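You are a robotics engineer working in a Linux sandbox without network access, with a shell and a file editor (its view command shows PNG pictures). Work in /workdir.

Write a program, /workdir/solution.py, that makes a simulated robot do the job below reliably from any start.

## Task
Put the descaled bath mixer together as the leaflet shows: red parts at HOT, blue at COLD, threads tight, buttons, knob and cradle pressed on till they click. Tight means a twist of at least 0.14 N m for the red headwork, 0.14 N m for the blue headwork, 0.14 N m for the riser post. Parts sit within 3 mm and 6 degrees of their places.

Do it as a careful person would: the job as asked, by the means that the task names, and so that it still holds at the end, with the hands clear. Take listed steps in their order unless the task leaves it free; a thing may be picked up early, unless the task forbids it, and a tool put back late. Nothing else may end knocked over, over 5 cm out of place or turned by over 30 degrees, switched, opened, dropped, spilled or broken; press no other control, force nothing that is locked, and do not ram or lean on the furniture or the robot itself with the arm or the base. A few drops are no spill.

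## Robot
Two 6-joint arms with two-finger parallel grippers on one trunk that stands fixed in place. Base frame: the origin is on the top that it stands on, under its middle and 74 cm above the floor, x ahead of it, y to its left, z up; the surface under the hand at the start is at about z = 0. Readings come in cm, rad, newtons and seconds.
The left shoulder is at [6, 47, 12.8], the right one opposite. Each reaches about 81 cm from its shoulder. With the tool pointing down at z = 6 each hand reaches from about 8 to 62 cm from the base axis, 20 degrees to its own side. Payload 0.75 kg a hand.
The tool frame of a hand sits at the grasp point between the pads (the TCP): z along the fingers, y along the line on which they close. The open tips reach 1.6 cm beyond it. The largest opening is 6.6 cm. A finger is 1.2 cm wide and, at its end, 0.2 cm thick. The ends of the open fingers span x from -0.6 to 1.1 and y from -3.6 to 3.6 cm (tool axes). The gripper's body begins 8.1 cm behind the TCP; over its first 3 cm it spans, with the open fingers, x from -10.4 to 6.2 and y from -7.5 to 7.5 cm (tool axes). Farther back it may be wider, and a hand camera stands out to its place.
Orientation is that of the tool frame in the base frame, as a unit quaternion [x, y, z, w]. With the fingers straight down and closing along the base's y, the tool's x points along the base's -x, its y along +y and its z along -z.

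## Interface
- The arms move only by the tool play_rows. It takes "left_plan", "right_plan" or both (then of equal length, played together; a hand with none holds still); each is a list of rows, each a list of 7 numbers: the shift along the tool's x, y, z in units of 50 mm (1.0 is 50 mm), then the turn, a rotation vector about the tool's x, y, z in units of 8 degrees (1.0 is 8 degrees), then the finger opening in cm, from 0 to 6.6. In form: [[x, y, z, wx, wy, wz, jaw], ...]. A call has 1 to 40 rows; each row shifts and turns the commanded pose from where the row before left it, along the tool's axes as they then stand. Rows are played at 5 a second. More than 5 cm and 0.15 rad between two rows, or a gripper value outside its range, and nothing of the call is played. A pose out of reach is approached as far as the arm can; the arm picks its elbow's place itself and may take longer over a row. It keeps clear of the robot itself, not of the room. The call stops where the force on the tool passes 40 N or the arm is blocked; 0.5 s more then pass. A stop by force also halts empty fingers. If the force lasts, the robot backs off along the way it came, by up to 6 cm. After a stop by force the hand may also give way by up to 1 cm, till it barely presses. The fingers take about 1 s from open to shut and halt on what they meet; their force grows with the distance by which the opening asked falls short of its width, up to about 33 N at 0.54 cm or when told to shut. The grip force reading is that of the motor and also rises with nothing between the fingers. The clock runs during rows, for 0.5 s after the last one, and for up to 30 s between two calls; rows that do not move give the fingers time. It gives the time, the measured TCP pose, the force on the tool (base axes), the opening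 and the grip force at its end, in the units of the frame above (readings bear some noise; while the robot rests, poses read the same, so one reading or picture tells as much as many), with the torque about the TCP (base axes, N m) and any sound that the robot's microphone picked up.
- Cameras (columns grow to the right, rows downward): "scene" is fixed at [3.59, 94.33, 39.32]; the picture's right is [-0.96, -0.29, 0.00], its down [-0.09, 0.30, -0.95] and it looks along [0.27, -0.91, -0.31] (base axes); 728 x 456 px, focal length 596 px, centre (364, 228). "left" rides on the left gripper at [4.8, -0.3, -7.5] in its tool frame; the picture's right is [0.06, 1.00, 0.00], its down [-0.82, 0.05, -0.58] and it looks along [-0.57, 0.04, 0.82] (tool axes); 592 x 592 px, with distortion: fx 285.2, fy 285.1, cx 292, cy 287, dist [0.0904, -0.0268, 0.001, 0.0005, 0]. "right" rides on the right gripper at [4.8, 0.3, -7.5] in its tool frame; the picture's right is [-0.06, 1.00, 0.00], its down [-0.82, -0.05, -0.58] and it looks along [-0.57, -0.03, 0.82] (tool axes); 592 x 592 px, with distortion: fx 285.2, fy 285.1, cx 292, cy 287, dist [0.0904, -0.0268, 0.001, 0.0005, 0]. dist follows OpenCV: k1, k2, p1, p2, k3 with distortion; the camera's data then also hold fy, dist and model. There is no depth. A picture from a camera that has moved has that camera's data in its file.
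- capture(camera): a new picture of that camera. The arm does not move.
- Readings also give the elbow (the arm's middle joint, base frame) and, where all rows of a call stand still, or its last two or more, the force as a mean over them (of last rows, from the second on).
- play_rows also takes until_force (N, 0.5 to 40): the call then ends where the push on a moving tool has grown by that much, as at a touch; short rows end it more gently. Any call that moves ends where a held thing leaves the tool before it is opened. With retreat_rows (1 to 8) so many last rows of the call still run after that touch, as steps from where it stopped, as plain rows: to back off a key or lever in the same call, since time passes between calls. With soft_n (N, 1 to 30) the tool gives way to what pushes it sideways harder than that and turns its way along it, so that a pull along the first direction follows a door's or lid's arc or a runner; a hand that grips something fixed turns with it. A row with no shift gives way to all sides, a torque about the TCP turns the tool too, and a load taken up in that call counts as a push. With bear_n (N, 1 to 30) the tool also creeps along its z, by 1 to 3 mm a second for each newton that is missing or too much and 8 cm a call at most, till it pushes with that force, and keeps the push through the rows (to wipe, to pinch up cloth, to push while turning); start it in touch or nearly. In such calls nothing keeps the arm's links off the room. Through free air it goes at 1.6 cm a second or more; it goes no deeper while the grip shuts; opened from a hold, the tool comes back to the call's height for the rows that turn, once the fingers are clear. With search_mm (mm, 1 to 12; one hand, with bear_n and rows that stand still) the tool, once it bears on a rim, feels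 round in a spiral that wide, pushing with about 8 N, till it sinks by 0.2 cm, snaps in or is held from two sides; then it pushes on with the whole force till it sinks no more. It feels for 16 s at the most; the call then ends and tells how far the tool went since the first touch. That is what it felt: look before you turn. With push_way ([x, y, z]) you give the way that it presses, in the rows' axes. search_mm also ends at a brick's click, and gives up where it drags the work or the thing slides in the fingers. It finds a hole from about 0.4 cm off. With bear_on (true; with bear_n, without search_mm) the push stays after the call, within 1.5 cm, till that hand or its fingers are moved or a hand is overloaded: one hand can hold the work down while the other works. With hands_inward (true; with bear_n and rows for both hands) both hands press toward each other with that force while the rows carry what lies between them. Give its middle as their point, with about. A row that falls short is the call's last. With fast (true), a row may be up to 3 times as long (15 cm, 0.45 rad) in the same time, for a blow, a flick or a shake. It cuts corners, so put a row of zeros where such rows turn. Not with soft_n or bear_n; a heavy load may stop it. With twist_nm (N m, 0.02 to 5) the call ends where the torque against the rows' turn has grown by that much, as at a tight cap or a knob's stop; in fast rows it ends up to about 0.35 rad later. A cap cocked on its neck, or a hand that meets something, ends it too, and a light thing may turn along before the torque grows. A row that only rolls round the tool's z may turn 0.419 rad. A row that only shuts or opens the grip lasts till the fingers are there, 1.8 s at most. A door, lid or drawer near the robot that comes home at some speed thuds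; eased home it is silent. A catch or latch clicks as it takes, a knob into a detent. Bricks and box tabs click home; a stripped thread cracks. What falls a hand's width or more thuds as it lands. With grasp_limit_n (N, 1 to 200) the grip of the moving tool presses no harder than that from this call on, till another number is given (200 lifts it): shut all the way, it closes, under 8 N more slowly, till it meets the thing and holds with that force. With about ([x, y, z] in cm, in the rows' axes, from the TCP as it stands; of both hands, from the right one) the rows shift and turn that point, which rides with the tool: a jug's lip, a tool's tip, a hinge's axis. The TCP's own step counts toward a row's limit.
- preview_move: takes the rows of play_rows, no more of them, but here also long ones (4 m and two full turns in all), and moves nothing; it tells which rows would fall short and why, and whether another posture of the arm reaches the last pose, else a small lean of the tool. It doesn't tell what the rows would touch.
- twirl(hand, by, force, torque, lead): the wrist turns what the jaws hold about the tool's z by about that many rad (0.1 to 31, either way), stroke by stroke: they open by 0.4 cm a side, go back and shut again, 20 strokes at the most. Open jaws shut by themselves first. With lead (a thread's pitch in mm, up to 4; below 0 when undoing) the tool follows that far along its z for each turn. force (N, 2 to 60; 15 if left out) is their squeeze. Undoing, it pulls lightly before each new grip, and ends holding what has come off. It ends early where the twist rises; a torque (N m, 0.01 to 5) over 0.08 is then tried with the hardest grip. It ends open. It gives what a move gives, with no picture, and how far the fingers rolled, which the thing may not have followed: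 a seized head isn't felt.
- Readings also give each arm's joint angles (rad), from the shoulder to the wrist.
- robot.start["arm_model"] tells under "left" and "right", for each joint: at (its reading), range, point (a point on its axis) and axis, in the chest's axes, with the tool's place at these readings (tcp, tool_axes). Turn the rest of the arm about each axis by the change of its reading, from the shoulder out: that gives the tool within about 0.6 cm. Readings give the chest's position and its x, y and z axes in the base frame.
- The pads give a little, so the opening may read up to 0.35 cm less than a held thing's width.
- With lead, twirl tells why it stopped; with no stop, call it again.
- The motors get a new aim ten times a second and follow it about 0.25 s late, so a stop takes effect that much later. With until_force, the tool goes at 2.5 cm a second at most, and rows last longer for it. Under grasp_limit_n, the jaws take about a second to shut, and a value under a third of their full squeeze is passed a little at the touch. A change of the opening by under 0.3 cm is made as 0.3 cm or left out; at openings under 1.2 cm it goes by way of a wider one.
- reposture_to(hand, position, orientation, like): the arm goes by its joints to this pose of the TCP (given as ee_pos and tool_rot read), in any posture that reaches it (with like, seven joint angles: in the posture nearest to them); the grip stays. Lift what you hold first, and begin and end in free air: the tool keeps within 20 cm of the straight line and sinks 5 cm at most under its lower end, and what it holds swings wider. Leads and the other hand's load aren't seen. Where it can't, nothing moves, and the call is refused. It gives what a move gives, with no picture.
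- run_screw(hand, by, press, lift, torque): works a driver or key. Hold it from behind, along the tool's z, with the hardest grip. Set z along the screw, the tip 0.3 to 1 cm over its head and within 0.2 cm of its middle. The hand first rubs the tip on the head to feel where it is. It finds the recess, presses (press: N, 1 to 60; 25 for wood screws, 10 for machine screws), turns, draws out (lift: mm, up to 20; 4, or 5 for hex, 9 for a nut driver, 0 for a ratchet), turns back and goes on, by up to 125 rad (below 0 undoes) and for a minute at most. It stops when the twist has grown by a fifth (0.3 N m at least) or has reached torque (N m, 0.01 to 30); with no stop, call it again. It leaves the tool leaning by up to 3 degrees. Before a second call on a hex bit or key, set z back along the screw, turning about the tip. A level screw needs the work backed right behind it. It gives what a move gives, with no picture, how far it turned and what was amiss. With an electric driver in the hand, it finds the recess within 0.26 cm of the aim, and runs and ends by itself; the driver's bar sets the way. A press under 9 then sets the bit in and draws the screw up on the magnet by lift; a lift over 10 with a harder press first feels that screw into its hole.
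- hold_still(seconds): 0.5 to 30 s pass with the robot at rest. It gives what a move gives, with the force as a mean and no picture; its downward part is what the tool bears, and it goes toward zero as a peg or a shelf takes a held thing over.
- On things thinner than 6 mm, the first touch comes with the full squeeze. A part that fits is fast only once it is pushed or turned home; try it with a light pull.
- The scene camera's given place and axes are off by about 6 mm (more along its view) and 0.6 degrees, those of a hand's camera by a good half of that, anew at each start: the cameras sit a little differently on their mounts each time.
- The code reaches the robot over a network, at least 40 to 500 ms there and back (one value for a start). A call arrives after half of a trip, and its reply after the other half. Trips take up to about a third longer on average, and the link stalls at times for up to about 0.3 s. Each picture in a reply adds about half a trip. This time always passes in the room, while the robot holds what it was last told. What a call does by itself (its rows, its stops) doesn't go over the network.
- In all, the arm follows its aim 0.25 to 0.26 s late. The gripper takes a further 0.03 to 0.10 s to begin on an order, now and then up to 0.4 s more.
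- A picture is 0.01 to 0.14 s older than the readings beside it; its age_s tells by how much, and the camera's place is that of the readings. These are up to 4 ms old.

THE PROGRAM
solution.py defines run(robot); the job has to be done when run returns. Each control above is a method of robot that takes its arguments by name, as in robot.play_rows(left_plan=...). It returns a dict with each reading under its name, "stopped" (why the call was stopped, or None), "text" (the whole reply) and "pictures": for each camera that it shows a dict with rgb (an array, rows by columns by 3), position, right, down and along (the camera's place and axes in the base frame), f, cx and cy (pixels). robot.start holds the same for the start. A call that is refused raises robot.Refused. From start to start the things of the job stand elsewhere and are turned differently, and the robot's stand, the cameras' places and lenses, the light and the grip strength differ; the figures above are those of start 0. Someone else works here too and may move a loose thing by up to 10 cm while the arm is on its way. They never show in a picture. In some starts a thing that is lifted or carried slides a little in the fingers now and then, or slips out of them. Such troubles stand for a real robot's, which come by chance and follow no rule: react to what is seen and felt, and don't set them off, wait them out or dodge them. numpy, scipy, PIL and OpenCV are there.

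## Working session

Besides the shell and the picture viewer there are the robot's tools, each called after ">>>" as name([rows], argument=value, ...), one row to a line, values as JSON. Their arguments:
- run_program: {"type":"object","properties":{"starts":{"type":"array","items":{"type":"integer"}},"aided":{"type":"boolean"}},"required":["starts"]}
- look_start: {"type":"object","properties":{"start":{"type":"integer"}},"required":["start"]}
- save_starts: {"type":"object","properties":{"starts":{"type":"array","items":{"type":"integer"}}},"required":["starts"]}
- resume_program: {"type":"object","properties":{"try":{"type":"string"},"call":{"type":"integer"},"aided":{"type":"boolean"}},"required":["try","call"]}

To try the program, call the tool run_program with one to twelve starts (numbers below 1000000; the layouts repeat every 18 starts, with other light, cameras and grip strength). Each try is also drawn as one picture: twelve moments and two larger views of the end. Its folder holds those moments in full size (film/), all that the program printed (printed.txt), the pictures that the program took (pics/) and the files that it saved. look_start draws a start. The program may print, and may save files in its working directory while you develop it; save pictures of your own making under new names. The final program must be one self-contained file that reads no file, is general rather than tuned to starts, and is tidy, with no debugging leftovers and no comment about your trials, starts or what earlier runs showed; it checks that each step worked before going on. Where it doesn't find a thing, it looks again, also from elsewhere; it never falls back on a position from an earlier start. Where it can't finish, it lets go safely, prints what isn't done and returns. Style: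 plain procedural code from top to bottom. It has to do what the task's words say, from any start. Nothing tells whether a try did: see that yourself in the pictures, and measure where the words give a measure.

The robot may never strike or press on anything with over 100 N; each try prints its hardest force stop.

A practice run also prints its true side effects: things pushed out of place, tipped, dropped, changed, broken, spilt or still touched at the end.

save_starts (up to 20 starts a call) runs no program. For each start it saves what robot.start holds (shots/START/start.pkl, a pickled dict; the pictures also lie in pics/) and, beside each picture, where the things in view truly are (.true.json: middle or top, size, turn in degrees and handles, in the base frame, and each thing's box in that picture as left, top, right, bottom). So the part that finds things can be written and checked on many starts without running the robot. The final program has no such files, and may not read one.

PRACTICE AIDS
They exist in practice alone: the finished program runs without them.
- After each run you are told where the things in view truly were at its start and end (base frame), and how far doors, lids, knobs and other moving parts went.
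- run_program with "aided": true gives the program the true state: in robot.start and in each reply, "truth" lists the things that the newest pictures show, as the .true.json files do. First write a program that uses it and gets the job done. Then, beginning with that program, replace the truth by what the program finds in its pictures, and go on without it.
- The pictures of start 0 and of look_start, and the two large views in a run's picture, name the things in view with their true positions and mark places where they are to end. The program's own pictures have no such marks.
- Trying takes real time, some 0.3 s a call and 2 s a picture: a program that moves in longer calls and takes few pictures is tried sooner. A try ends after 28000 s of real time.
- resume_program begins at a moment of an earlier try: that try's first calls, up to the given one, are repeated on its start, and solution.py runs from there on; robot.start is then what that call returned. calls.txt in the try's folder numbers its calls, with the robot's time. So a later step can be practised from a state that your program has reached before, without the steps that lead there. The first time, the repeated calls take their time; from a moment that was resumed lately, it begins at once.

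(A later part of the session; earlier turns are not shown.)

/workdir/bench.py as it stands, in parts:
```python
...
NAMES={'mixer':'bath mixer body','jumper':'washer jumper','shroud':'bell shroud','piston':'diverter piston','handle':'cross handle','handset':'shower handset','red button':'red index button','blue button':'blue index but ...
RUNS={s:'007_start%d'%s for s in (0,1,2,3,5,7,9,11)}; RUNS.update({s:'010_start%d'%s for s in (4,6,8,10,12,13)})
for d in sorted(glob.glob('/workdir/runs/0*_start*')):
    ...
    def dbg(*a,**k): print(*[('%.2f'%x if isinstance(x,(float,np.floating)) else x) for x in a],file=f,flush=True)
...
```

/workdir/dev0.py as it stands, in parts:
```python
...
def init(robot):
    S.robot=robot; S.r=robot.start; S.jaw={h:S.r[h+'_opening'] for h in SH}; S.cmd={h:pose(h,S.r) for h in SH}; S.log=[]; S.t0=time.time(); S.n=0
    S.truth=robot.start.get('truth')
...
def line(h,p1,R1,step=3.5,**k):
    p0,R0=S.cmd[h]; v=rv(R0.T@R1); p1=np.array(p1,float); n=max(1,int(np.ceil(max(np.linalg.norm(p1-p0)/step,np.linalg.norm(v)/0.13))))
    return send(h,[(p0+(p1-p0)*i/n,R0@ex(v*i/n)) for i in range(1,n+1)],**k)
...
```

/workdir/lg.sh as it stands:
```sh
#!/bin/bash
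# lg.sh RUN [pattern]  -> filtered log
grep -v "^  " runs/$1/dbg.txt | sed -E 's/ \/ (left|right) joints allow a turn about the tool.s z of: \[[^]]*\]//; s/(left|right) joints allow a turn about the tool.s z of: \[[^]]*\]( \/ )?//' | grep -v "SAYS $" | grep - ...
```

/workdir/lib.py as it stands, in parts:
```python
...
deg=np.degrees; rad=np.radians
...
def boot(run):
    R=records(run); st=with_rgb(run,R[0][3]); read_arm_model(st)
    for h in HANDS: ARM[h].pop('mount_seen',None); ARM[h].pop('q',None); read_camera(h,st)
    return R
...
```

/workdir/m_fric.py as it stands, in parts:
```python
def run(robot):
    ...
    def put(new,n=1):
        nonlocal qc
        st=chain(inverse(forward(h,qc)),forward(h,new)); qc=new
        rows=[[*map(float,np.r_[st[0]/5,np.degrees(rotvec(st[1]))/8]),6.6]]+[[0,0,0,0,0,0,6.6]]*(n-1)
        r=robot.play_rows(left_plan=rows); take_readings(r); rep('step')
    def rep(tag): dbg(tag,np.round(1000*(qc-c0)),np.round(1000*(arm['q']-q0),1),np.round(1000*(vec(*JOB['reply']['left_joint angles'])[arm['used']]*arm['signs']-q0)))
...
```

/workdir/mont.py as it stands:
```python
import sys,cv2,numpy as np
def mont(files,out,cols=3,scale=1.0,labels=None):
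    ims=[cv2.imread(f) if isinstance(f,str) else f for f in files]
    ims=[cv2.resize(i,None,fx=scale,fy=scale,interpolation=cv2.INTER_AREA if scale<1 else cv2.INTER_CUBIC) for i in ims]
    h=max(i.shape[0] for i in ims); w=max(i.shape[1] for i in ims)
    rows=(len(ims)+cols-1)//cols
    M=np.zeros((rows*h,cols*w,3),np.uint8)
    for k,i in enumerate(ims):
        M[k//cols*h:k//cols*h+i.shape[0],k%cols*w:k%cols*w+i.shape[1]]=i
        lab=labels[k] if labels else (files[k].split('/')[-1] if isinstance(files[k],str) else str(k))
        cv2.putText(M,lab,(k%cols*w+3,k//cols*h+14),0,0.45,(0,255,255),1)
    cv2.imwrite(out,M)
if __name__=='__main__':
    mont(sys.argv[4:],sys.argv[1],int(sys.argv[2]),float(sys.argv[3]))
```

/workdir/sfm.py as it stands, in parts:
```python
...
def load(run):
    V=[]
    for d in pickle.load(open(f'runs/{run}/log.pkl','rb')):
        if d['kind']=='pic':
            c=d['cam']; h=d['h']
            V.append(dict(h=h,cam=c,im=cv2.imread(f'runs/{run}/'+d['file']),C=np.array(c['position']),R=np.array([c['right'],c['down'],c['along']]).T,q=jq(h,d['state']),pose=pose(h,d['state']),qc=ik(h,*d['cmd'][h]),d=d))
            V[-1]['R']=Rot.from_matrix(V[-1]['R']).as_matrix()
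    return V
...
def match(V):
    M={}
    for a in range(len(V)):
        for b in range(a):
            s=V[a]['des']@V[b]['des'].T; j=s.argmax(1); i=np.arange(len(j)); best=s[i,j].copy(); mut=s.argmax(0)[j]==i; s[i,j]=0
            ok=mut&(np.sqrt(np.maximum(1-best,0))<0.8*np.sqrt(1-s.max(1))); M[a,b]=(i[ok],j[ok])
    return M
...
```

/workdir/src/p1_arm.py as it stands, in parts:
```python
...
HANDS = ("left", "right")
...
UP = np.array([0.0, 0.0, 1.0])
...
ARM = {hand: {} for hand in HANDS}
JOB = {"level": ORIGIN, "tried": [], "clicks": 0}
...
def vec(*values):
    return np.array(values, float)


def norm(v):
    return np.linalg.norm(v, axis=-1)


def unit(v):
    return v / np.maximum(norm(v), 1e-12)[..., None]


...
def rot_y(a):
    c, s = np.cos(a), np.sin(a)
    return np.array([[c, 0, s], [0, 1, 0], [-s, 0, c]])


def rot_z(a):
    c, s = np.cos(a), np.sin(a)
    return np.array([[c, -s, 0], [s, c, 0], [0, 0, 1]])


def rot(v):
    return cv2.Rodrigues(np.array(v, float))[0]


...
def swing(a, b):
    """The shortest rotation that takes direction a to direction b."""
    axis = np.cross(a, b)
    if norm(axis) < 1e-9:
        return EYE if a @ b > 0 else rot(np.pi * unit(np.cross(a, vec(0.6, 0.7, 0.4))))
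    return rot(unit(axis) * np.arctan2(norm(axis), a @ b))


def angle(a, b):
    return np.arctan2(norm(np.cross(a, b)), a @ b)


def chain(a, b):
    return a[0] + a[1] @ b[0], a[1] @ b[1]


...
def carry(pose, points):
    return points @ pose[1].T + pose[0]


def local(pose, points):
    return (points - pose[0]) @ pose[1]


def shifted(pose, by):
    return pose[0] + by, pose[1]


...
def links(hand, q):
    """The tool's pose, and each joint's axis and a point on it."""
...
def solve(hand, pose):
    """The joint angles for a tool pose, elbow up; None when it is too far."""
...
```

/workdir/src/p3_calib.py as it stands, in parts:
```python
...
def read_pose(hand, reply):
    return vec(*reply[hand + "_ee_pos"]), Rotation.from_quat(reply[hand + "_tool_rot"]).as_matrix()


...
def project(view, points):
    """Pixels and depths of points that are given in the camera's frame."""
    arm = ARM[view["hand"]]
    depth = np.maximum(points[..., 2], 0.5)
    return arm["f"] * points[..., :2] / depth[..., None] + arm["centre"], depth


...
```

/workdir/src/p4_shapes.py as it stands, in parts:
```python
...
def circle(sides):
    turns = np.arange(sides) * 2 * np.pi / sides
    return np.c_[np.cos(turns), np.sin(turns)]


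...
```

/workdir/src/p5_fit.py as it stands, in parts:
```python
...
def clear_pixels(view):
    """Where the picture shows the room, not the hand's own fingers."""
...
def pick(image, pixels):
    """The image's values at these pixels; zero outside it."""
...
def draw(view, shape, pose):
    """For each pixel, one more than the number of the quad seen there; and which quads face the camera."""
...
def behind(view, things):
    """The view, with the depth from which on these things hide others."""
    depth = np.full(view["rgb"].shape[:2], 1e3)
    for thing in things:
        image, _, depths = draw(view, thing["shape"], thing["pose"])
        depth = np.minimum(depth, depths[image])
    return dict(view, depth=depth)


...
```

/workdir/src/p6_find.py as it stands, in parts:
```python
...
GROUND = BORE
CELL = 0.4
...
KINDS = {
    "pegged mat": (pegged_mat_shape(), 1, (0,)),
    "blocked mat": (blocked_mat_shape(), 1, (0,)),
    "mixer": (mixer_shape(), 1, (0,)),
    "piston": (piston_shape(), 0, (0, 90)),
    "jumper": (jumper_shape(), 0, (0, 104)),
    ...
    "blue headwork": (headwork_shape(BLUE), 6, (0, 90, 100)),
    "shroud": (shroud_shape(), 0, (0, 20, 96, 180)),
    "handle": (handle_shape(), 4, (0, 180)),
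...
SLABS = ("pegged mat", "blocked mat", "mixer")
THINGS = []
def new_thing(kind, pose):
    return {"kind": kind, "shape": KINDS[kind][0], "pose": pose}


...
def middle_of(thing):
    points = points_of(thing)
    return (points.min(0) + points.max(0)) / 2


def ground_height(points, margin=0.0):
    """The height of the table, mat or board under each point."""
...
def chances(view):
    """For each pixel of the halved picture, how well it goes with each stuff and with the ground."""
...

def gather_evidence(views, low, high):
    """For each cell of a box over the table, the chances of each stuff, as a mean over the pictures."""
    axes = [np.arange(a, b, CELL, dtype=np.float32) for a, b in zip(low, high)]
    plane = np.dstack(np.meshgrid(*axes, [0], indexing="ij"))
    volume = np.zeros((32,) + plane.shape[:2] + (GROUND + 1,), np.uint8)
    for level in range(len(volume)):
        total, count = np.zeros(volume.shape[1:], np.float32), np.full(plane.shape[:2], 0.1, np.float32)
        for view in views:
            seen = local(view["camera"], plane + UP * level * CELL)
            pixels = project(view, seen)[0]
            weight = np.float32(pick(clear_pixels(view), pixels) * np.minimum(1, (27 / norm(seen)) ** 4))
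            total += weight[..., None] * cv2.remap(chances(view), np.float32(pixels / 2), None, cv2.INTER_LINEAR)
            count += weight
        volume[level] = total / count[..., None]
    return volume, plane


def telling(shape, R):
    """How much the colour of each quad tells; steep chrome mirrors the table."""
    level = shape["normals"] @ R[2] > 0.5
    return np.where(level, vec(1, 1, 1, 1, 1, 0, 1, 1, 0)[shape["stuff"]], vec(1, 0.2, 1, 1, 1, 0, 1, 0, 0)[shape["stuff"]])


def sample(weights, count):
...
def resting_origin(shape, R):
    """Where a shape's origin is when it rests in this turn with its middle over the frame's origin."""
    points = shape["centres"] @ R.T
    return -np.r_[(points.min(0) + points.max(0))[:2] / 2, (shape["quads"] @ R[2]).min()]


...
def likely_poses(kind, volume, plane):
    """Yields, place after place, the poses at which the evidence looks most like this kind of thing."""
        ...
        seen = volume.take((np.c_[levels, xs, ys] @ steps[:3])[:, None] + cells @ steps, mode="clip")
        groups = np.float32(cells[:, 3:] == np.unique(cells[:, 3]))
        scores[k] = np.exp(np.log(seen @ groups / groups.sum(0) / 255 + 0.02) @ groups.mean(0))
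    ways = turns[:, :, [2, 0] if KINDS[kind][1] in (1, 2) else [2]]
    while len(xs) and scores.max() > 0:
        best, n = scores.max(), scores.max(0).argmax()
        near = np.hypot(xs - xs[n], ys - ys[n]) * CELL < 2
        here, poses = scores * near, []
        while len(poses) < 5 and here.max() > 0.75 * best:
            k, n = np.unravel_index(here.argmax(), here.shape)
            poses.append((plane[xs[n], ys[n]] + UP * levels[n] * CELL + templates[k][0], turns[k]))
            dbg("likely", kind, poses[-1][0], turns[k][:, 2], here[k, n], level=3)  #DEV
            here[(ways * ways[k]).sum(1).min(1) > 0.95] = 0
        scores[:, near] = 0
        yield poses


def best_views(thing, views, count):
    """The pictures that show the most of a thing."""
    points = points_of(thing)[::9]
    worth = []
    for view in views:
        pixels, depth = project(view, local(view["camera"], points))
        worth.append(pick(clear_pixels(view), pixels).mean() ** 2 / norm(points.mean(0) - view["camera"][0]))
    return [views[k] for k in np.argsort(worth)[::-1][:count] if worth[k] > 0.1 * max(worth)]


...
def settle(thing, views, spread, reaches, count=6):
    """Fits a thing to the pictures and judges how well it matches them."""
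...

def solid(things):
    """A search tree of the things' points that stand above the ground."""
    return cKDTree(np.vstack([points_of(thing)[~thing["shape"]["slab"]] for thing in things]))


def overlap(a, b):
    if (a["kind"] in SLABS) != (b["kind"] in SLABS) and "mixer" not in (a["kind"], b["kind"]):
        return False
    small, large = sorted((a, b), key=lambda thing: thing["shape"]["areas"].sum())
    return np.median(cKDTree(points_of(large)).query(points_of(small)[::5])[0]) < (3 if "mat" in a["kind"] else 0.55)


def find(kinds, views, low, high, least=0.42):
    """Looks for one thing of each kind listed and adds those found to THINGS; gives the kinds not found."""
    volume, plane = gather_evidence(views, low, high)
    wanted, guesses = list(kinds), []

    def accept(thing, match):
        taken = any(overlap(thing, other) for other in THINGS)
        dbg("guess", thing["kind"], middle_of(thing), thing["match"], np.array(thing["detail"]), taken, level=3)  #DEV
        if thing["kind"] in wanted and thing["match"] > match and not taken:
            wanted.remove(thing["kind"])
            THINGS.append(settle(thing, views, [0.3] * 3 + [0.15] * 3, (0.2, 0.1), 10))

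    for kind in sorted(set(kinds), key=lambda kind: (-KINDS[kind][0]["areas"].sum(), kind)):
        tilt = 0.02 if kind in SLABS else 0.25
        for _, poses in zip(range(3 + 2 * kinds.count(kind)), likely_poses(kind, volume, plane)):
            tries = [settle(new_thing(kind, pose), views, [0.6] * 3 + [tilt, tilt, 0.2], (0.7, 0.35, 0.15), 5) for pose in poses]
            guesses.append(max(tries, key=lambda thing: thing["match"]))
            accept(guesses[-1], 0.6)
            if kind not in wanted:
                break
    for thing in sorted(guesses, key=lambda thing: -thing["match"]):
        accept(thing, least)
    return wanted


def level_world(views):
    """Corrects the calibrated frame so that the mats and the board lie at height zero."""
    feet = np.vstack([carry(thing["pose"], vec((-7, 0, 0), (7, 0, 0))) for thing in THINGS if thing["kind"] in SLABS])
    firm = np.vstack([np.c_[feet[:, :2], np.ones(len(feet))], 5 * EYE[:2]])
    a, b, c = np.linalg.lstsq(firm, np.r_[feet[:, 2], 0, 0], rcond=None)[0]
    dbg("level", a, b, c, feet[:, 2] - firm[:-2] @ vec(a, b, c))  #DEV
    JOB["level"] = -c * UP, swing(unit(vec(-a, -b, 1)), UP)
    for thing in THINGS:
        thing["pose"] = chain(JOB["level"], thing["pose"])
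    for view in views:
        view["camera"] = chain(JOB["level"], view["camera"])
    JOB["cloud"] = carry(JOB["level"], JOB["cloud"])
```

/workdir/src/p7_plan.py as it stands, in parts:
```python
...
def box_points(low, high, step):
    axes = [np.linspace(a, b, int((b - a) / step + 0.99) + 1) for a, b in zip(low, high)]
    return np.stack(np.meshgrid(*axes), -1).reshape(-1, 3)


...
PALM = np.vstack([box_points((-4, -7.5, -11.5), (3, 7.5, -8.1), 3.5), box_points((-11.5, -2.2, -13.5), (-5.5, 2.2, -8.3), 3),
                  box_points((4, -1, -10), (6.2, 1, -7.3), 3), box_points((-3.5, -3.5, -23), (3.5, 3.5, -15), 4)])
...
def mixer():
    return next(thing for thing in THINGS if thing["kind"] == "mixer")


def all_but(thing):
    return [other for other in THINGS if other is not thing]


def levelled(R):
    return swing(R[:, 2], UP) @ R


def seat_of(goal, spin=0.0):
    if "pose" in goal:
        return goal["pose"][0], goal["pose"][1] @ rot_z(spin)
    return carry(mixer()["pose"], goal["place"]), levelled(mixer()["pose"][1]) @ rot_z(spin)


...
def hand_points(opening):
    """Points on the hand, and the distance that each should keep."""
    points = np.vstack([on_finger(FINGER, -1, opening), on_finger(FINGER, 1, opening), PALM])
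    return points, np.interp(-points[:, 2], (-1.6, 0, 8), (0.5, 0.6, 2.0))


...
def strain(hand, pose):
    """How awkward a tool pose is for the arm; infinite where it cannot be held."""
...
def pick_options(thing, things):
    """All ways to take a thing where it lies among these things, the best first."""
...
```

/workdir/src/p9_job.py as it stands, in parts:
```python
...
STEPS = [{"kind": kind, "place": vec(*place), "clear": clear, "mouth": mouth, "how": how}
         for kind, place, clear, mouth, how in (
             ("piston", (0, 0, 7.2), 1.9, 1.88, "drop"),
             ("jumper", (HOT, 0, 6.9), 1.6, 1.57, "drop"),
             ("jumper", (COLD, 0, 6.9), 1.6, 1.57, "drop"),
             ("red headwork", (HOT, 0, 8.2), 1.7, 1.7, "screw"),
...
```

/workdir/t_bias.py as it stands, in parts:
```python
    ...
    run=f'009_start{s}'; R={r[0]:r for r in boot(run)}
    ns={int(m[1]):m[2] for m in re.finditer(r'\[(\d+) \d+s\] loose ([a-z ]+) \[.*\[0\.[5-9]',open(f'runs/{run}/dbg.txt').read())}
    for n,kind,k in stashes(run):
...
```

View /workdir/v/a.png

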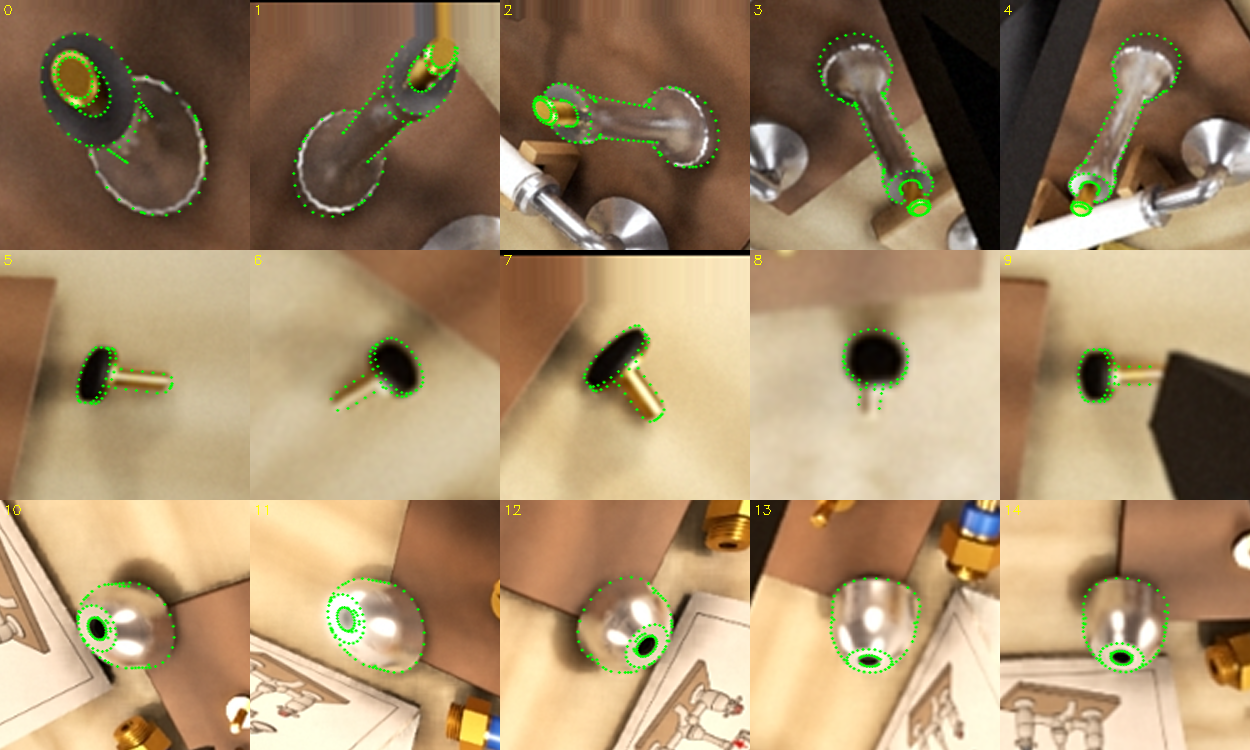

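```bash
cd /workdir; cp -r src old/src_010; python3 - <<'E'
import re
p='src/p6_find.py'; s=open(p).read()
a=s.index('def gather_evidence'); b=s.index('def telling')
s=s[:a]+'''def gather_evidence(views, low, high):
    """For each cell of a box over the table, the chances of each stuff, as a mean over the pictures.

    Pixels that show a known thing count little, and as ground.
    """
    axes = [np.arange(a, b, CELL, dtype=np.float32) for a, b in zip(low, high)]
    plane = np.dstack(np.meshgrid(*axes, [0], indexing="ij"))
    total = np.zeros((32,) + plane.shape[:2] + (GROUND + 1,), np.float32)
    count = np.full(total.shape[:3], 0.1, np.float32)
    for view in views:
        known = cv2.dilate(np.uint8(view["depth"] < 1e3), np.ones((5, 5), np.uint8))
        worth = clear_pixels(view) * np.float32(1 - 0.75 * known)
        image = np.where(known[::2, ::2, None], np.uint8(255 * (np.arange(GROUND + 1) == GROUND)), chances(view))
        for level in range(len(total)):
            seen = local(view["camera"], plane + UP * level * CELL)
            pixels = project(view, seen)[0]
            weight = np.float32(pick(worth, pixels) * np.minimum(1, (27 / norm(seen)) ** 4))
            total[level] += weight[..., None] * cv2.remap(image, np.float32(pixels / 2), None, cv2.INTER_LINEAR)
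            count[level] += weight
    return np.uint8(total / count[..., None]), plane


'''+s[b:]
a=s.index('def find(kinds'); b=s.index('def level_world')
s=s[:a]+'''def find(kinds, views, low, high, least=0.42):
    """Looks for one thing of each kind listed and adds those found to THINGS; gives the kinds not found."""
    wanted, guesses = list(kinds), []

    def accept(thing, match):
        taken = any(overlap(thing, other) for other in THINGS)
        dbg("guess", thing["kind"], middle_of(thing), thing["match"], np.array(thing["detail"]), taken, level=3)  #DEV
        if thing["kind"] in wanted and thing["match"] > match and not taken:
            wanted.remove(thing["kind"])
            THINGS.append(settle(thing, views, [0.3] * 3 + [0.15] * 3, (0.2, 0.1), 10))

    for places, sure in ((2, 0.6), (5, 0.58), (20, 0.55)):
        if not wanted:
            break
        views = [behind(view, [thing for thing in THINGS if thing["kind"] in KINDS]) for view in views]
        volume, plane = gather_evidence(views, low, high)
        for kind in sorted(set(wanted), key=lambda kind: (-KINDS[kind][0]["areas"].sum(), kind)):
            tilt = 0.02 if kind in SLABS else 0.25
            manner = views, [0.6] * 3 + [tilt, tilt, 0.2], (0.7, 0.35, 0.15), 5
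            for _, poses in zip(range(places + wanted.count(kind)), likely_poses(kind, volume, plane)):
                tries = [settle(new_thing(kind, pose), *manner) for pose in poses]
                if 0.33 < likeliest(tries)["match"] < sure:
                    starts = [likeliest(tries)["pose"]] + [shifted(pose, 0.5 * UP) for pose in poses]
                    tries += [settle(new_thing(kind, pose), *manner) for pose in starts]
                guesses.append(likeliest(tries))
                accept(guesses[-1], sure)
                if kind not in wanted:
                    break
    for thing in sorted(guesses, key=lambda thing: -thing["match"]):
        accept(thing, least)
    return wanted


'''+s[b:]
s=s.replace('''def solid(things):''','''def likeliest(guesses):
    return max(guesses, key=lambda guess: guess["match"])


def solid(things):''')
open(p,'w').write(s)
p='src/p5_fit.py'; s=open(p).read()
s=s.replace('''    depth = np.full(view["rgb"].shape[:2], 1e3)
    for thing in things:
        image, _, depths = draw(view, thing["shape"], thing["pose"])
        depth = np.minimum(depth, depths[image])
    return dict(view, depth=depth)''','''    depth = np.full(view["rgb"].shape[:2], 1e3, np.float32)
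    for thing in things:
        image, _, depths = draw(view, thing["shape"], thing["pose"])
        depth = np.minimum(depth, np.float32(depths)[image])
    return dict(view, depth=depth)''')
open(p,'w').write(s)
E
(python3 bench.py 4 6 12 8 10 13 0 > a.txt 2>&1 &) ; timeout 560 python3 bench.py 1 2 3 5 7 9 11; cat a.txt
```

```text
1 9s missing [] []
2 19s missing [] ['red button d0.4 t27/28 m0.54']
3 14s missing [] ['jumper d0.7 t5/28 m0.61']
5 15s missing [] ['red button d0.3 t2/0 m0.52']
7 10s missing [] ['riser d1.6 t101/101 m0.65', 'blue headwork d1.4 t89/90 m0.70']
9 14s missing [] ['blue button d0.2 t2/0 m0.52', 'red button d0.3 t0/0 m0.54']
11 8s missing [] ['handle d9.3 t2/0 m0.67']
4 18s missing [] []
6 21s missing [] ['red button d0.1 t1/0 m0.53']
12 27s missing [] ['red button d0.5 t1/0 m0.55', 'shroud d1.2 t106/17 m0.45']
8 8s missing [] ['red button d0.2 t0/0 m0.55']
10 24s missing [] ['shroud d0.8 t84/17 m0.42']
13 11s missing [] ['jumper d1.2 t9/26 m0.58']
```

```bash
cd /workdir; python3 - <<'E'
p='src/p6_find.py'; s=open(p).read()
s=s.replace('''            here[(ways * ways[k]).sum(1).min(1) > 0.95] = 0
''','''            here[(ways * ways[k]).sum(1).min(1) > 0.95] = 0
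            here[abs(turns[:, 2, 2] - turns[k, 2, 2]) < 0.01] *= 0.95
''').replace("here.max() > 0.75 * best","here.max() > 0.7 * best")
s=s.replace('''def best_views(''','''def tipped_poses(thing):
    """The poses in which a thing that is at the edge of a mat may lean off it."""
    middle, ring = middle_of(thing), np.c_[circle(24), np.zeros(24)]
    slope = ground_height(middle + 2.5 * ring) @ ring
    turns = [rot(tilt * np.cross(unit(slope), UP)) @ levelled(thing["pose"][1]) for tilt in (0.3, 0.5)]
    return [(np.r_[middle[:2], z] + resting_origin(thing["shape"], R), R) for R in turns for z in (0, 0.4)
            if norm(slope) > 1 and thing["kind"] not in SLABS]


def best_views(''')
s=s.replace('''                if 0.33 < likeliest(tries)["match"] < sure:
                    starts = [likeliest(tries)["pose"]] + [shifted(pose, 0.5 * UP) for pose in poses]
                    tries += [settle(new_thing(kind, pose), *manner) for pose in starts]
                guesses.append(likeliest(tries))
''','''                if best["match"] > 0.3:
                    raised = [shifted(pose, 0.5 * UP) for pose in poses if best["match"] < sure]
                    best = likeliest([best] + [settle(new_thing(kind, pose), *manner) for pose in tipped_poses(best) + raised])
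                guesses.append(best)
''').replace('''                tries = [settle(new_thing(kind, pose), *manner) for pose in poses]
''','''                best = likeliest(settle(new_thing(kind, pose), *manner) for pose in poses)
''').replace("accept(guesses[-1], sure)","accept(best, sure)").replace("(0, 20, 96, 180)","(0, 96, 180)")
open(p,'w').write(s)
p='src/p7_plan.py'; s=open(p).read()
d='''def levelled(R):
    return swing(R[:, 2], UP) @ R


'''
s=s.replace(d,''); open(p,'w').write(s)
p='src/p1_arm.py'; s=open(p).read()
s=s.replace('def angle(a, b):',d+'def angle(a, b):'); open(p,'w').write(s)
E
(python3 bench.py 4 6 12 8 10 13 0 > a.txt 2>&1 &) ; timeout 560 python3 bench.py 1 2 3 5 7 9 11; sleep 30; cat a.txt
```

```text
1 15s missing [] []
2 22s missing [] ['red button d0.4 t27/28 m0.54']
3 15s missing [] []
5 22s missing [] ['red button d0.3 t2/0 m0.52']
7 12s missing [] ['riser d1.6 t101/101 m0.65', 'blue headwork d1.4 t89/90 m0.70']
9 19s missing [] ['blue button d0.2 t2/0 m0.52', 'red button d0.3 t0/0 m0.54']
11 11s missing [] ['handle d9.3 t2/0 m0.67']
4 26s missing [] []
6 24s missing [] ['red button d0.1 t1/0 m0.53']
12 25s missing [] ['red button d0.5 t1/0 m0.55']
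8 11s missing [] ['red button d0.2 t0/0 m0.55']
10 23s missing [] []
13 11s missing [] []
0 34s missing [] []
```

```bash
cd /workdir; for r in 4 6 8 10 12 13; do grep -B1 -E "SETBACK.*(not where|did not shut|moved in|does not go)" <(./lg.sh 010_start$r) | grep -v "^--" | cut -c1-150 | sed "s/^/$r /" | head -14; done; python3 mont.py v/a.png 4 0.9 runs/010_start4/s0342_part.jpg runs/010_start4/s0352_part.jpg runs/010_start12/s0396_part.jpg runs/010_start4/s0362_part.jpg
```

```text
4 [342 760s] part shroud [ 0.14 -0.78  0.4  -0.86  0.32 -3.85] [0.48 0.62 1.  ]
4 [342 760s] SETBACK the shroud is not where it was
4 [352 782s] part shroud [ 0.94  4.24  0.37  0.1  -0.05 -2.  ] [0.13 0.17 1.  ]
4 [352 782s] SETBACK the shroud is not where it was
12 [396 803s] part shroud [ 1.38 -1.24  0.24 -0.05  2.28  4.41] [0.38 0.58 1.  ]
12 [396 803s] SETBACK the shroud is not where it was
13 [91 174s] opening 0
13 [92 175s] SETBACK the fingers did not shut on the part
13 [106 203s] opening 0
13 [107 204s] SETBACK the fingers did not shut on the part
13 [123 238s] opening 0
13 [124 239s] SETBACK the fingers did not shut on the part
13 [344 620s] part shroud [-0.41 -0.88  0.35 -0.82  0.49 -2.61] [0.49 0.6  1.  ]
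13 [344 620s] SETBACK the shroud is not where it was
```

View /workdir/v/a.png

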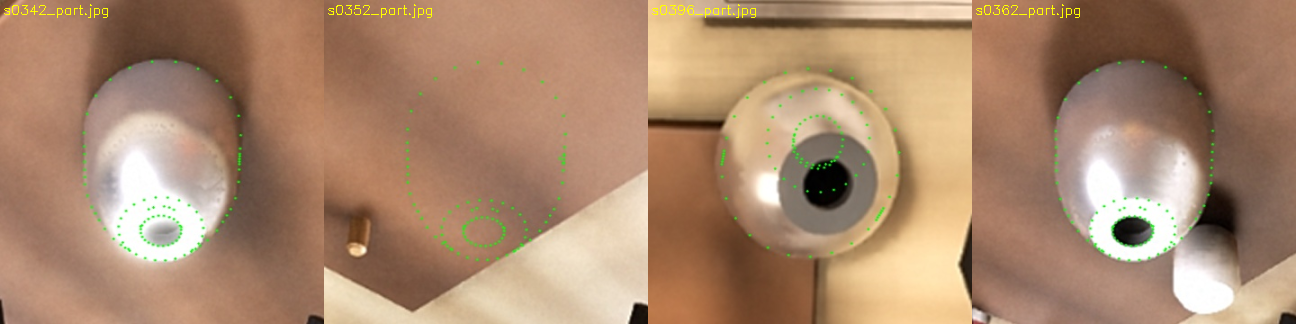

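```bash
cd /workdir; ./lg.sh 010_start13 . 150 | sed -n '/^\[8[0-9] /,/^\[14[0-9] /p' | grep -vE "bring|mixer \[ *-?[0-9.]+ " | head -40; ls runs/010_start13/s0{08,09,10,11,12,13}*part.jpg; python3 mont.py v/a.png 5 0.7 runs/010_start13/s0{08,09,10,11,12,13}*part.jpg
```

```text
[85 160s] TRUE seated jumper [-8.78  0.1   6.9 ] tilt 0 yaw -100 mixer [33.3, 4.0, 4.6] -76
[85 160s] part jumper [-0.32 -2.25  1.31 -4.69  1.18  0.  ] [0.55 1.   1.  ]
[85 160s] seat? [ 0.21 -0.09  0.13] [ 4.86 -0.08]
[85 160s] DONE 2 None
[85 160s] PLAN jumper 1.22 jumper direct left (1, 0, 20) [35.84 38.18  1.73]
[87 168s] part jumper [ 0.19  0.06 -0.01  3.22 -4.81 -0.19] [0.56 1.   1.  ]
[87 168s] TRUE take jumper [-32.39   9.59   0.2 ] tilt 26 yaw 82 mixer [33.3, 4.0, 4.6] -76
[90 172s] at part [ 0.62 -0.1  -0.45] [ 0.3  0.6 -1.6]
[91 174s] opening 0
[92 175s] SETBACK the fingers did not shut on the part
[101 192s] AGAIN jumper 4 [ 0.07 -0.01 -0.26] [0.58 1.   4.  ]
[101 192s] FOUND jumper [35.69 38.2   1.36] 22.8 0.582
[101 192s] PLAN jumper 1.24 jumper direct left (1, 0, 20) [35.69 38.2   1.36]
[103 199s] part jumper [ 0.92 -0.91  0.04 -2.85 -2.54 -3.13] [0.52 1.   1.  ]
[103 199s] TRUE take jumper [-32.39   9.59   0.2 ] tilt 26 yaw 82 mixer [33.3, 4.0, 4.6] -76
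[105 202s] at part [0.25 0.75 0.4 ] [ 0.7 -0.9  1.4]
[106 203s] opening 0
[107 204s] SETBACK the fingers did not shut on the part
[116 219s] AGAIN jumper 4 [-0.02  0.   -0.17] [0.6 1.  4. ]
[116 219s] FOUND jumper [35.76 38.15  1.18] 23.1 0.597
[116 219s] PLAN jumper 1.79 jumper direct left (1, 0, -30) [35.76 38.15  1.18]
[119 232s] part jumper [-2.04 -1.6   0.35 -3.03 16.6  -7.63] [0.56 1.   1.  ]
[119 232s] TRUE take jumper [-32.39   9.59   0.2 ] tilt 26 yaw 82 mixer [33.3, 4.0, 4.6] -76
[122 236s] at part [ 1.   -0.07  0.62] [0.1 0.7 2.3]
[123 238s] opening 0
[124 239s] SETBACK the fingers did not shut on the part
[133 254s] AGAIN jumper 4 [0.04 0.1  0.28] [0.64 1.   4.  ]
[133 254s] FOUND jumper [35.86 38.06  1.68] 7.84 0.642
[133 254s] PLAN jumper 1.47 jumper direct left (1, 0, -20) [35.86 38.06  1.68]
[135 261s] part jumper [1.91 1.14 0.02 7.18 1.12 2.82] [0.5 1.  1. ]
[135 261s] TRUE take jumper [-32.19   9.54   0.2 ] tilt 25 yaw 90 mixer [33.3, 4.0, 4.6] -76
[138 266s] at part [ 0.68 -0.4   0.85] [ 0.5 -0.1  1.1]
[139 267s] opening 0.49
[142 277s] held [-0.47  0.13 -0.07  0.02 -0.22  1.13] [0.76 1.   1.  ]
runs/010_start13/s0085_part.jpg
runs/010_start13/s0087_part.jpg
runs/010_start13/s0103_part.jpg
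runs/010_start13/s0119_part.jpg
runs/010_start13/s0135_part.jpgls: cannot access 'runs/010_start13/s009*part.jpg': No such file or directory
ls: cannot access 'runs/010_start13/s012*part.jpg': No such file or directory
[ WARN:0@0.010] global loadsave.cpp:275 findDecoder imread_('runs/010_start13/s009*part.jpg'): can't open/read file: check file path/integrity
[ WARN:0@0.011] global loadsave.cpp:275 findDecoder imread_('runs/010_start13/s012*part.jpg'): can't open/read file: check file path/integrity
Traceback (most recent call last):
  File "/workdir/mont.py", line 14, in <module>
    mont(sys.argv[4:],sys.argv[1],int(sys.argv[2]),float(sys.argv[3]))
    ~~~~^^^^^^^^^^^^^^^^^^^^^^^^^^^^^^^^^^^^^^^^^^^^^^^^^^^^^^^^^^^^^^
  File "/workdir/mont.py", line 4, in mont
    ims=[cv2.resize(i,None,fx=scale,fy=scale,interpolation=cv2.INTER_AREA if scale<1 else cv2.INTER_CUBIC) for i in ims]
         ~~~~~~~~~~^^^^^^^^^^^^^^^^^^^^^^^^^^^^^^^^^^^^^^^^^^^^^^^^^^^^^^^^^^^^^^^^^^^^^^^^^^^^^^^^^^^^^^^
cv2.error: OpenCV(4.12.0) /io/opencv/modules/imgproc/src/resize.cpp:4208: error: (-215:Assertion failed) !ssize.empty() in function 'resize'
```

```bash
cd /workdir; python3 mont.py v/a.png 5 0.7 runs/010_start13/s0{085,087,103,119,135}_part.jpg
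```

```text
(no output)
```

View /workdir/v/a.png

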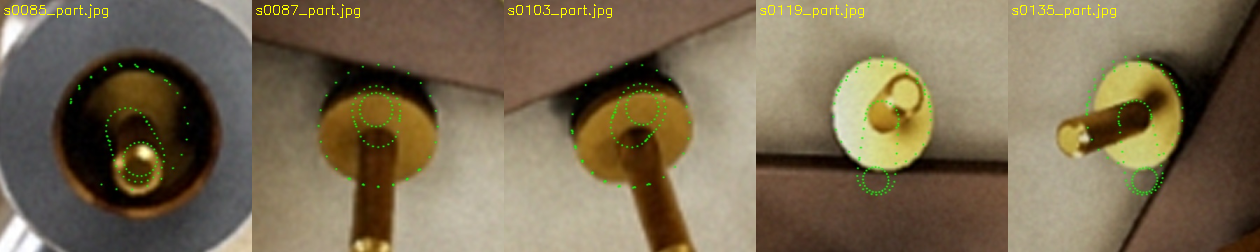

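```bash
cd /workdir; cat >> lib.py <<'E'

def load_snap(run,n=None):
    """ARM, THINGS, JOB from the last state snapshot up to call n; gives the step"""
    boot(run); f=[f for f in sorted(glob.glob(f'/workdir/runs/{run}/state*.pkl')) if n is None or int(f[-8:-4])<=n][-1]
    A,T,J,k,m=pickle.load(open(f,'rb'))
    for h in HANDS: ARM[h].update(A[h])
    for t in T: t['shape']=t['shape'] or KINDS[t['kind']][0]
    THINGS[:]=T; JOB.update(J); return STEPS[k]
E
cat > t_x.py <<'E'
from lib import *
g=load_snap('010_start8'); print(g); t=[t for t in THINGS if t['kind']=='handset'][0]; print(t['pose'],mixer()['pose'])
O=pick_options(t,THINGS); tree=solid(all_but(t)); print(len(O))
import collections
rolls=collections.defaultdict(list)
for o in O:
    at=chain(seat_of(g),o['grip']); roll=round(deg(np.arcsin(at[1][2,1])))
    rolls[roll,round(at[1][1,1])].append('%d:%.1f/%.1f/%.1f'%(o['key'][2],o['cost'],strain(o['hand'],at),strain(o['hand'],shifted(at,3.3*UP))))
for k in sorted(rolls): print(k,*rolls[k][:7])
E
python3 t_x.py
```

```text
{'kind': 'handset', 'place': array([ 0.28,  0.  , 21.  ]), 'clear': 2.4, 'mouth': 1.0, 'how': 'set'}
(array([ 34.53, -27.  ,   4.61]), array([[-0.18,  0.98, -0.11],
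       [-0.98, -0.18,  0.03],
       [ 0.01,  0.11,  0.99]])) (array([28.39,  6.81, -0.03]), array([[ 0.97,  0.25, -0.01],
       [-0.25,  0.97,  0.  ],
       [ 0.01,  0.  ,  1.  ]]))
132
(-30, 1) -90:2.3/inf/inf -80:2.7/inf/inf -60:2.9/inf/inf -100:2.9/inf/inf -70:3.0/inf/inf -110:3.2/inf/inf -120:3.2/inf/inf
(-15, -1) 90:1.8/1.5/inf 100:1.8/1.1/inf 110:2.0/0.9/inf 80:2.1/inf/inf 100:2.4/1.1/inf 120:2.4/0.8/inf 90:2.5/1.4/inf
(-15, 1) -90:0.4/inf/inf -80:0.4/inf/inf -100:0.4/inf/inf -70:0.6/inf/inf -110:0.6/inf/inf -60:0.7/inf/inf -120:0.7/inf/inf
(0, -1) 90:0.3/inf/inf 100:0.3/inf/inf 80:0.3/inf/inf 110:0.5/inf/inf 120:0.6/inf/inf 70:0.7/inf/inf 130:0.7/inf/inf
(0, 1) -90:0.3/inf/inf -80:0.4/inf/inf -100:0.4/inf/inf -110:0.6/inf/inf -70:0.7/inf/inf -120:0.7/inf/inf -130:0.9/inf/inf
(15, -1) 90:0.3/inf/inf 100:0.4/inf/inf 80:0.4/inf/inf 110:0.5/inf/inf 70:0.5/inf/inf 120:0.7/inf/inf 60:0.7/inf/inf
(15, 1) -90:2.0/inf/inf -80:2.4/inf/inf -90:2.8/1.5/inf -50:3.2/inf/inf -70:3.2/inf/inf -80:3.4/inf/inf -70:3.6/inf/inf
(30, -1) 90:2.2/inf/inf 80:2.4/inf/inf 100:2.4/inf/inf 110:2.7/inf/inf 100:3.1/inf/inf 70:3.1/inf/inf 120:3.2/inf/inf
```

```bash
cd /workdir; cat > t_x.py <<'E'
from lib import *
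import re
def plot(series,W=1280,H=230):
    ims=[]
    for name,pts in series:
        im=np.full((H,W,3),255,np.uint8)
        for t in np.arange(0,0.36,0.05): y=int(H-20-t*550); cv2.line(im,(0,y),(W,y),(215,215,215)); cv2.putText(im,'%.2f'%t,(0,y),0,0.35,0)
        for x in np.arange(0,6,.5): cv2.line(im,(int(30+x*220),0),(int(30+x*220),H),(230,230,230))
        prev=None
        for x,t,o,new in pts:
            p=(int(30+x*220),int(H-20-t*550)); cv2.circle(im,p,2,(0,0,255),-1)
            if prev and not new: cv2.line(im,prev,p,(0,0,255))
            prev=p; cv2.circle(im,(p[0],int(H-20-(o%0.4)*500)),2,(255,0,0),-1)
        cv2.putText(im,name,(40,12),0,0.4,0); ims.append(im)
    cv2.imwrite('v/a.png',np.vstack(ims))
S=[]
for s,riser in ((8,1),(12,1),(13,1),(0,0)):
    pts=[]; x=0
    for ss in ((s,) if riser else (4,8,12,13)):
        run='010_start%d'%ss; R={r[0]:r for r in boot(run)}; last=None
        for l in open(f'runs/{run}/dbg.txt'):
            m=re.match(r'\[(\d+) \d+s\] twist',l)
            if not m: continue
            n=int(m.group(1)); _,_,k,d,_=R[n]; h='left' if 'left_plan' in k else 'right'
            if (d[h+'_opening']<2)!=bool(riser): continue
            if last!=n-1: x+=0.1; d0=R[n-1][3]; p=read_pose(h,d0); q0=solve(h,p)[5]; pts.append((x,-vec(*d0[h+'_torque'])@p[1][:,2],d0[h+'_opening'],True))
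            p=read_pose(h,d); q=solve(h,p)[5]; x+=q-q0; q0=q; last=n; pts.append((x,-vec(*d[h+'_torque'])@p[1][:,2],d[h+'_opening'],False))
    S.append((str(s),pts))
plot(S)
E
python3 t_x.py
```

```text
(no output)
```

View /workdir/v/a.png

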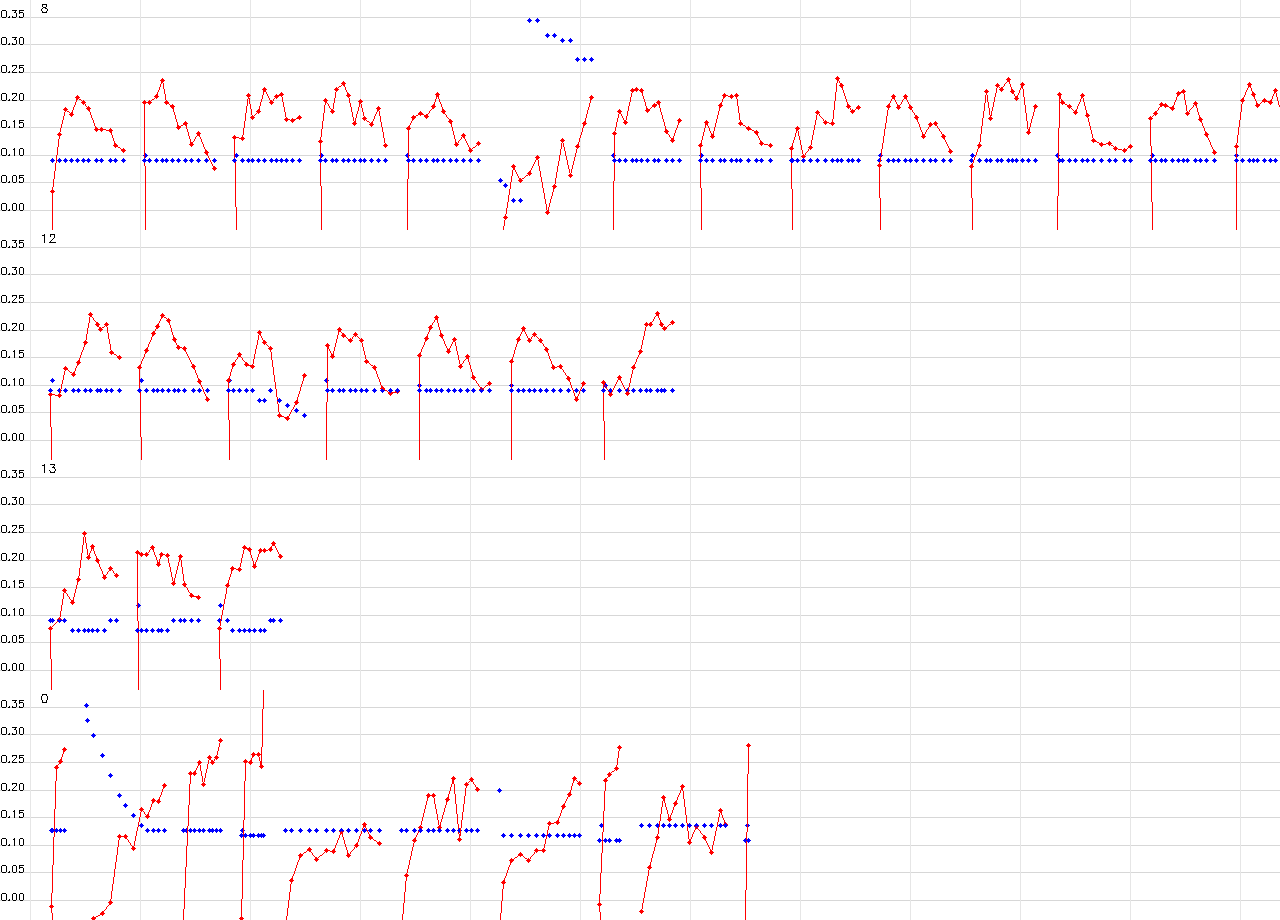

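```bash
cd /workdir; cat > t_x.py <<'E'
from t_map import *
from scipy.optimize import minimize
S=vec(6,47,12.8)
def seg(W,a,b):
    d=(b-a); t=np.clip(((W-a)*d).sum(-1)/(d*d).sum(-1),0,1); return norm(W-a-t[...,None]*d)
for name,P in(('all',hand_points(6.6)[0]),('palm',PALM),('palm+tips',np.vstack([PALM,box_points((0,-3.5,-4),(0,3.5,1.6),7)]))):
    W=[];E=[];y=[]
    for hand,q,bad in X:
        pose,axes,pts=links(hand,q); m=vec(1,1 if hand=='left' else -1,1)
        W.append(carry(pose,P)*m); E.append((pts[1]+rot_z(q[0])@rot_y(q[1])@vec(0,0,30))*m); y.append(bad)
    W=np.float32(W);E=np.array(E);y=np.array(y)
    for base in(0,1,2):
        B=[seg(W,S-12.8*UP,S-10*UP),seg(W,S-12.8*UP,S-8*UP),np.maximum(norm(W[...,:2]-S[:2]),W[...,2]+2)][base]
        F=np.c_[B.min(1),seg(W,S[None,None],E[:,None]).min(1),seg(W,vec(0,0,0),vec(0,0,6)).min(1),seg(W,vec(0,0,6),vec(-15,0,45)).min(1)]
        def loss(r):
            m=(F-r).min(1); return np.mean(np.logaddexp(0,np.where(y,m,-m)/0.5)*np.where(y,3,1))
        o=minimize(loss,[11,6,6,5],method='Nelder-Mead'); r=o.x; m=(F-r).min(1); print(name,base,r,round(o.fun,3),[(t,int((y&(m>t)).sum()),int((~y&(m<t)).sum())) for t in(0,.5,1,1.5)])
E
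python3 t_x.py
```

```text
all 0 [11.54  4.72  4.15  2.5 ] 0.174 [(0, 115, 417), (0.5, 46, 701), (1, 14, 1027), (1.5, 3, 1381)]
all 1 [10.85  4.71  4.15  2.5 ] 0.194 [(0, 137, 459), (0.5, 42, 710), (1, 11, 1038), (1.5, 3, 1401)]
all 2 [11.06  5.08  4.15  2.5 ] 0.16 [(0, 82, 405), (0.5, 25, 713), (1, 9, 1112), (1.5, 3, 1533)]
palm 0 [10.79 10.4   4.61  3.06] 0.753 [(0, 318, 942), (0.5, 269, 1212), (1, 215, 1492), (1.5, 166, 1794)]
palm 1 [10.84 10.35  3.81  3.5 ] 0.753 [(0, 322, 937), (0.5, 263, 1224), (1, 211, 1472), (1.5, 169, 1775)]
palm 2 [12.89  9.33  4.01  3.43] 0.727 [(0, 342, 994), (0.5, 277, 1285), (1, 223, 1586), (1.5, 174, 1925)]
palm+tips 0 [11.83  5.02  4.43  2.55] 0.207 [(0, 144, 486), (0.5, 76, 739), (1, 36, 1053), (1.5, 7, 1433)]
palm+tips 1 [11.18  4.41  4.43  2.55] 0.23 [(0, 164, 531), (0.5, 79, 767), (1, 34, 1080), (1.5, 4, 1452)]
palm+tips 2 [11.53  5.49  4.43  2.55] 0.212 [(0, 136, 521), (0.5, 66, 808), (1, 35, 1196), (1.5, 9, 1618)]
```

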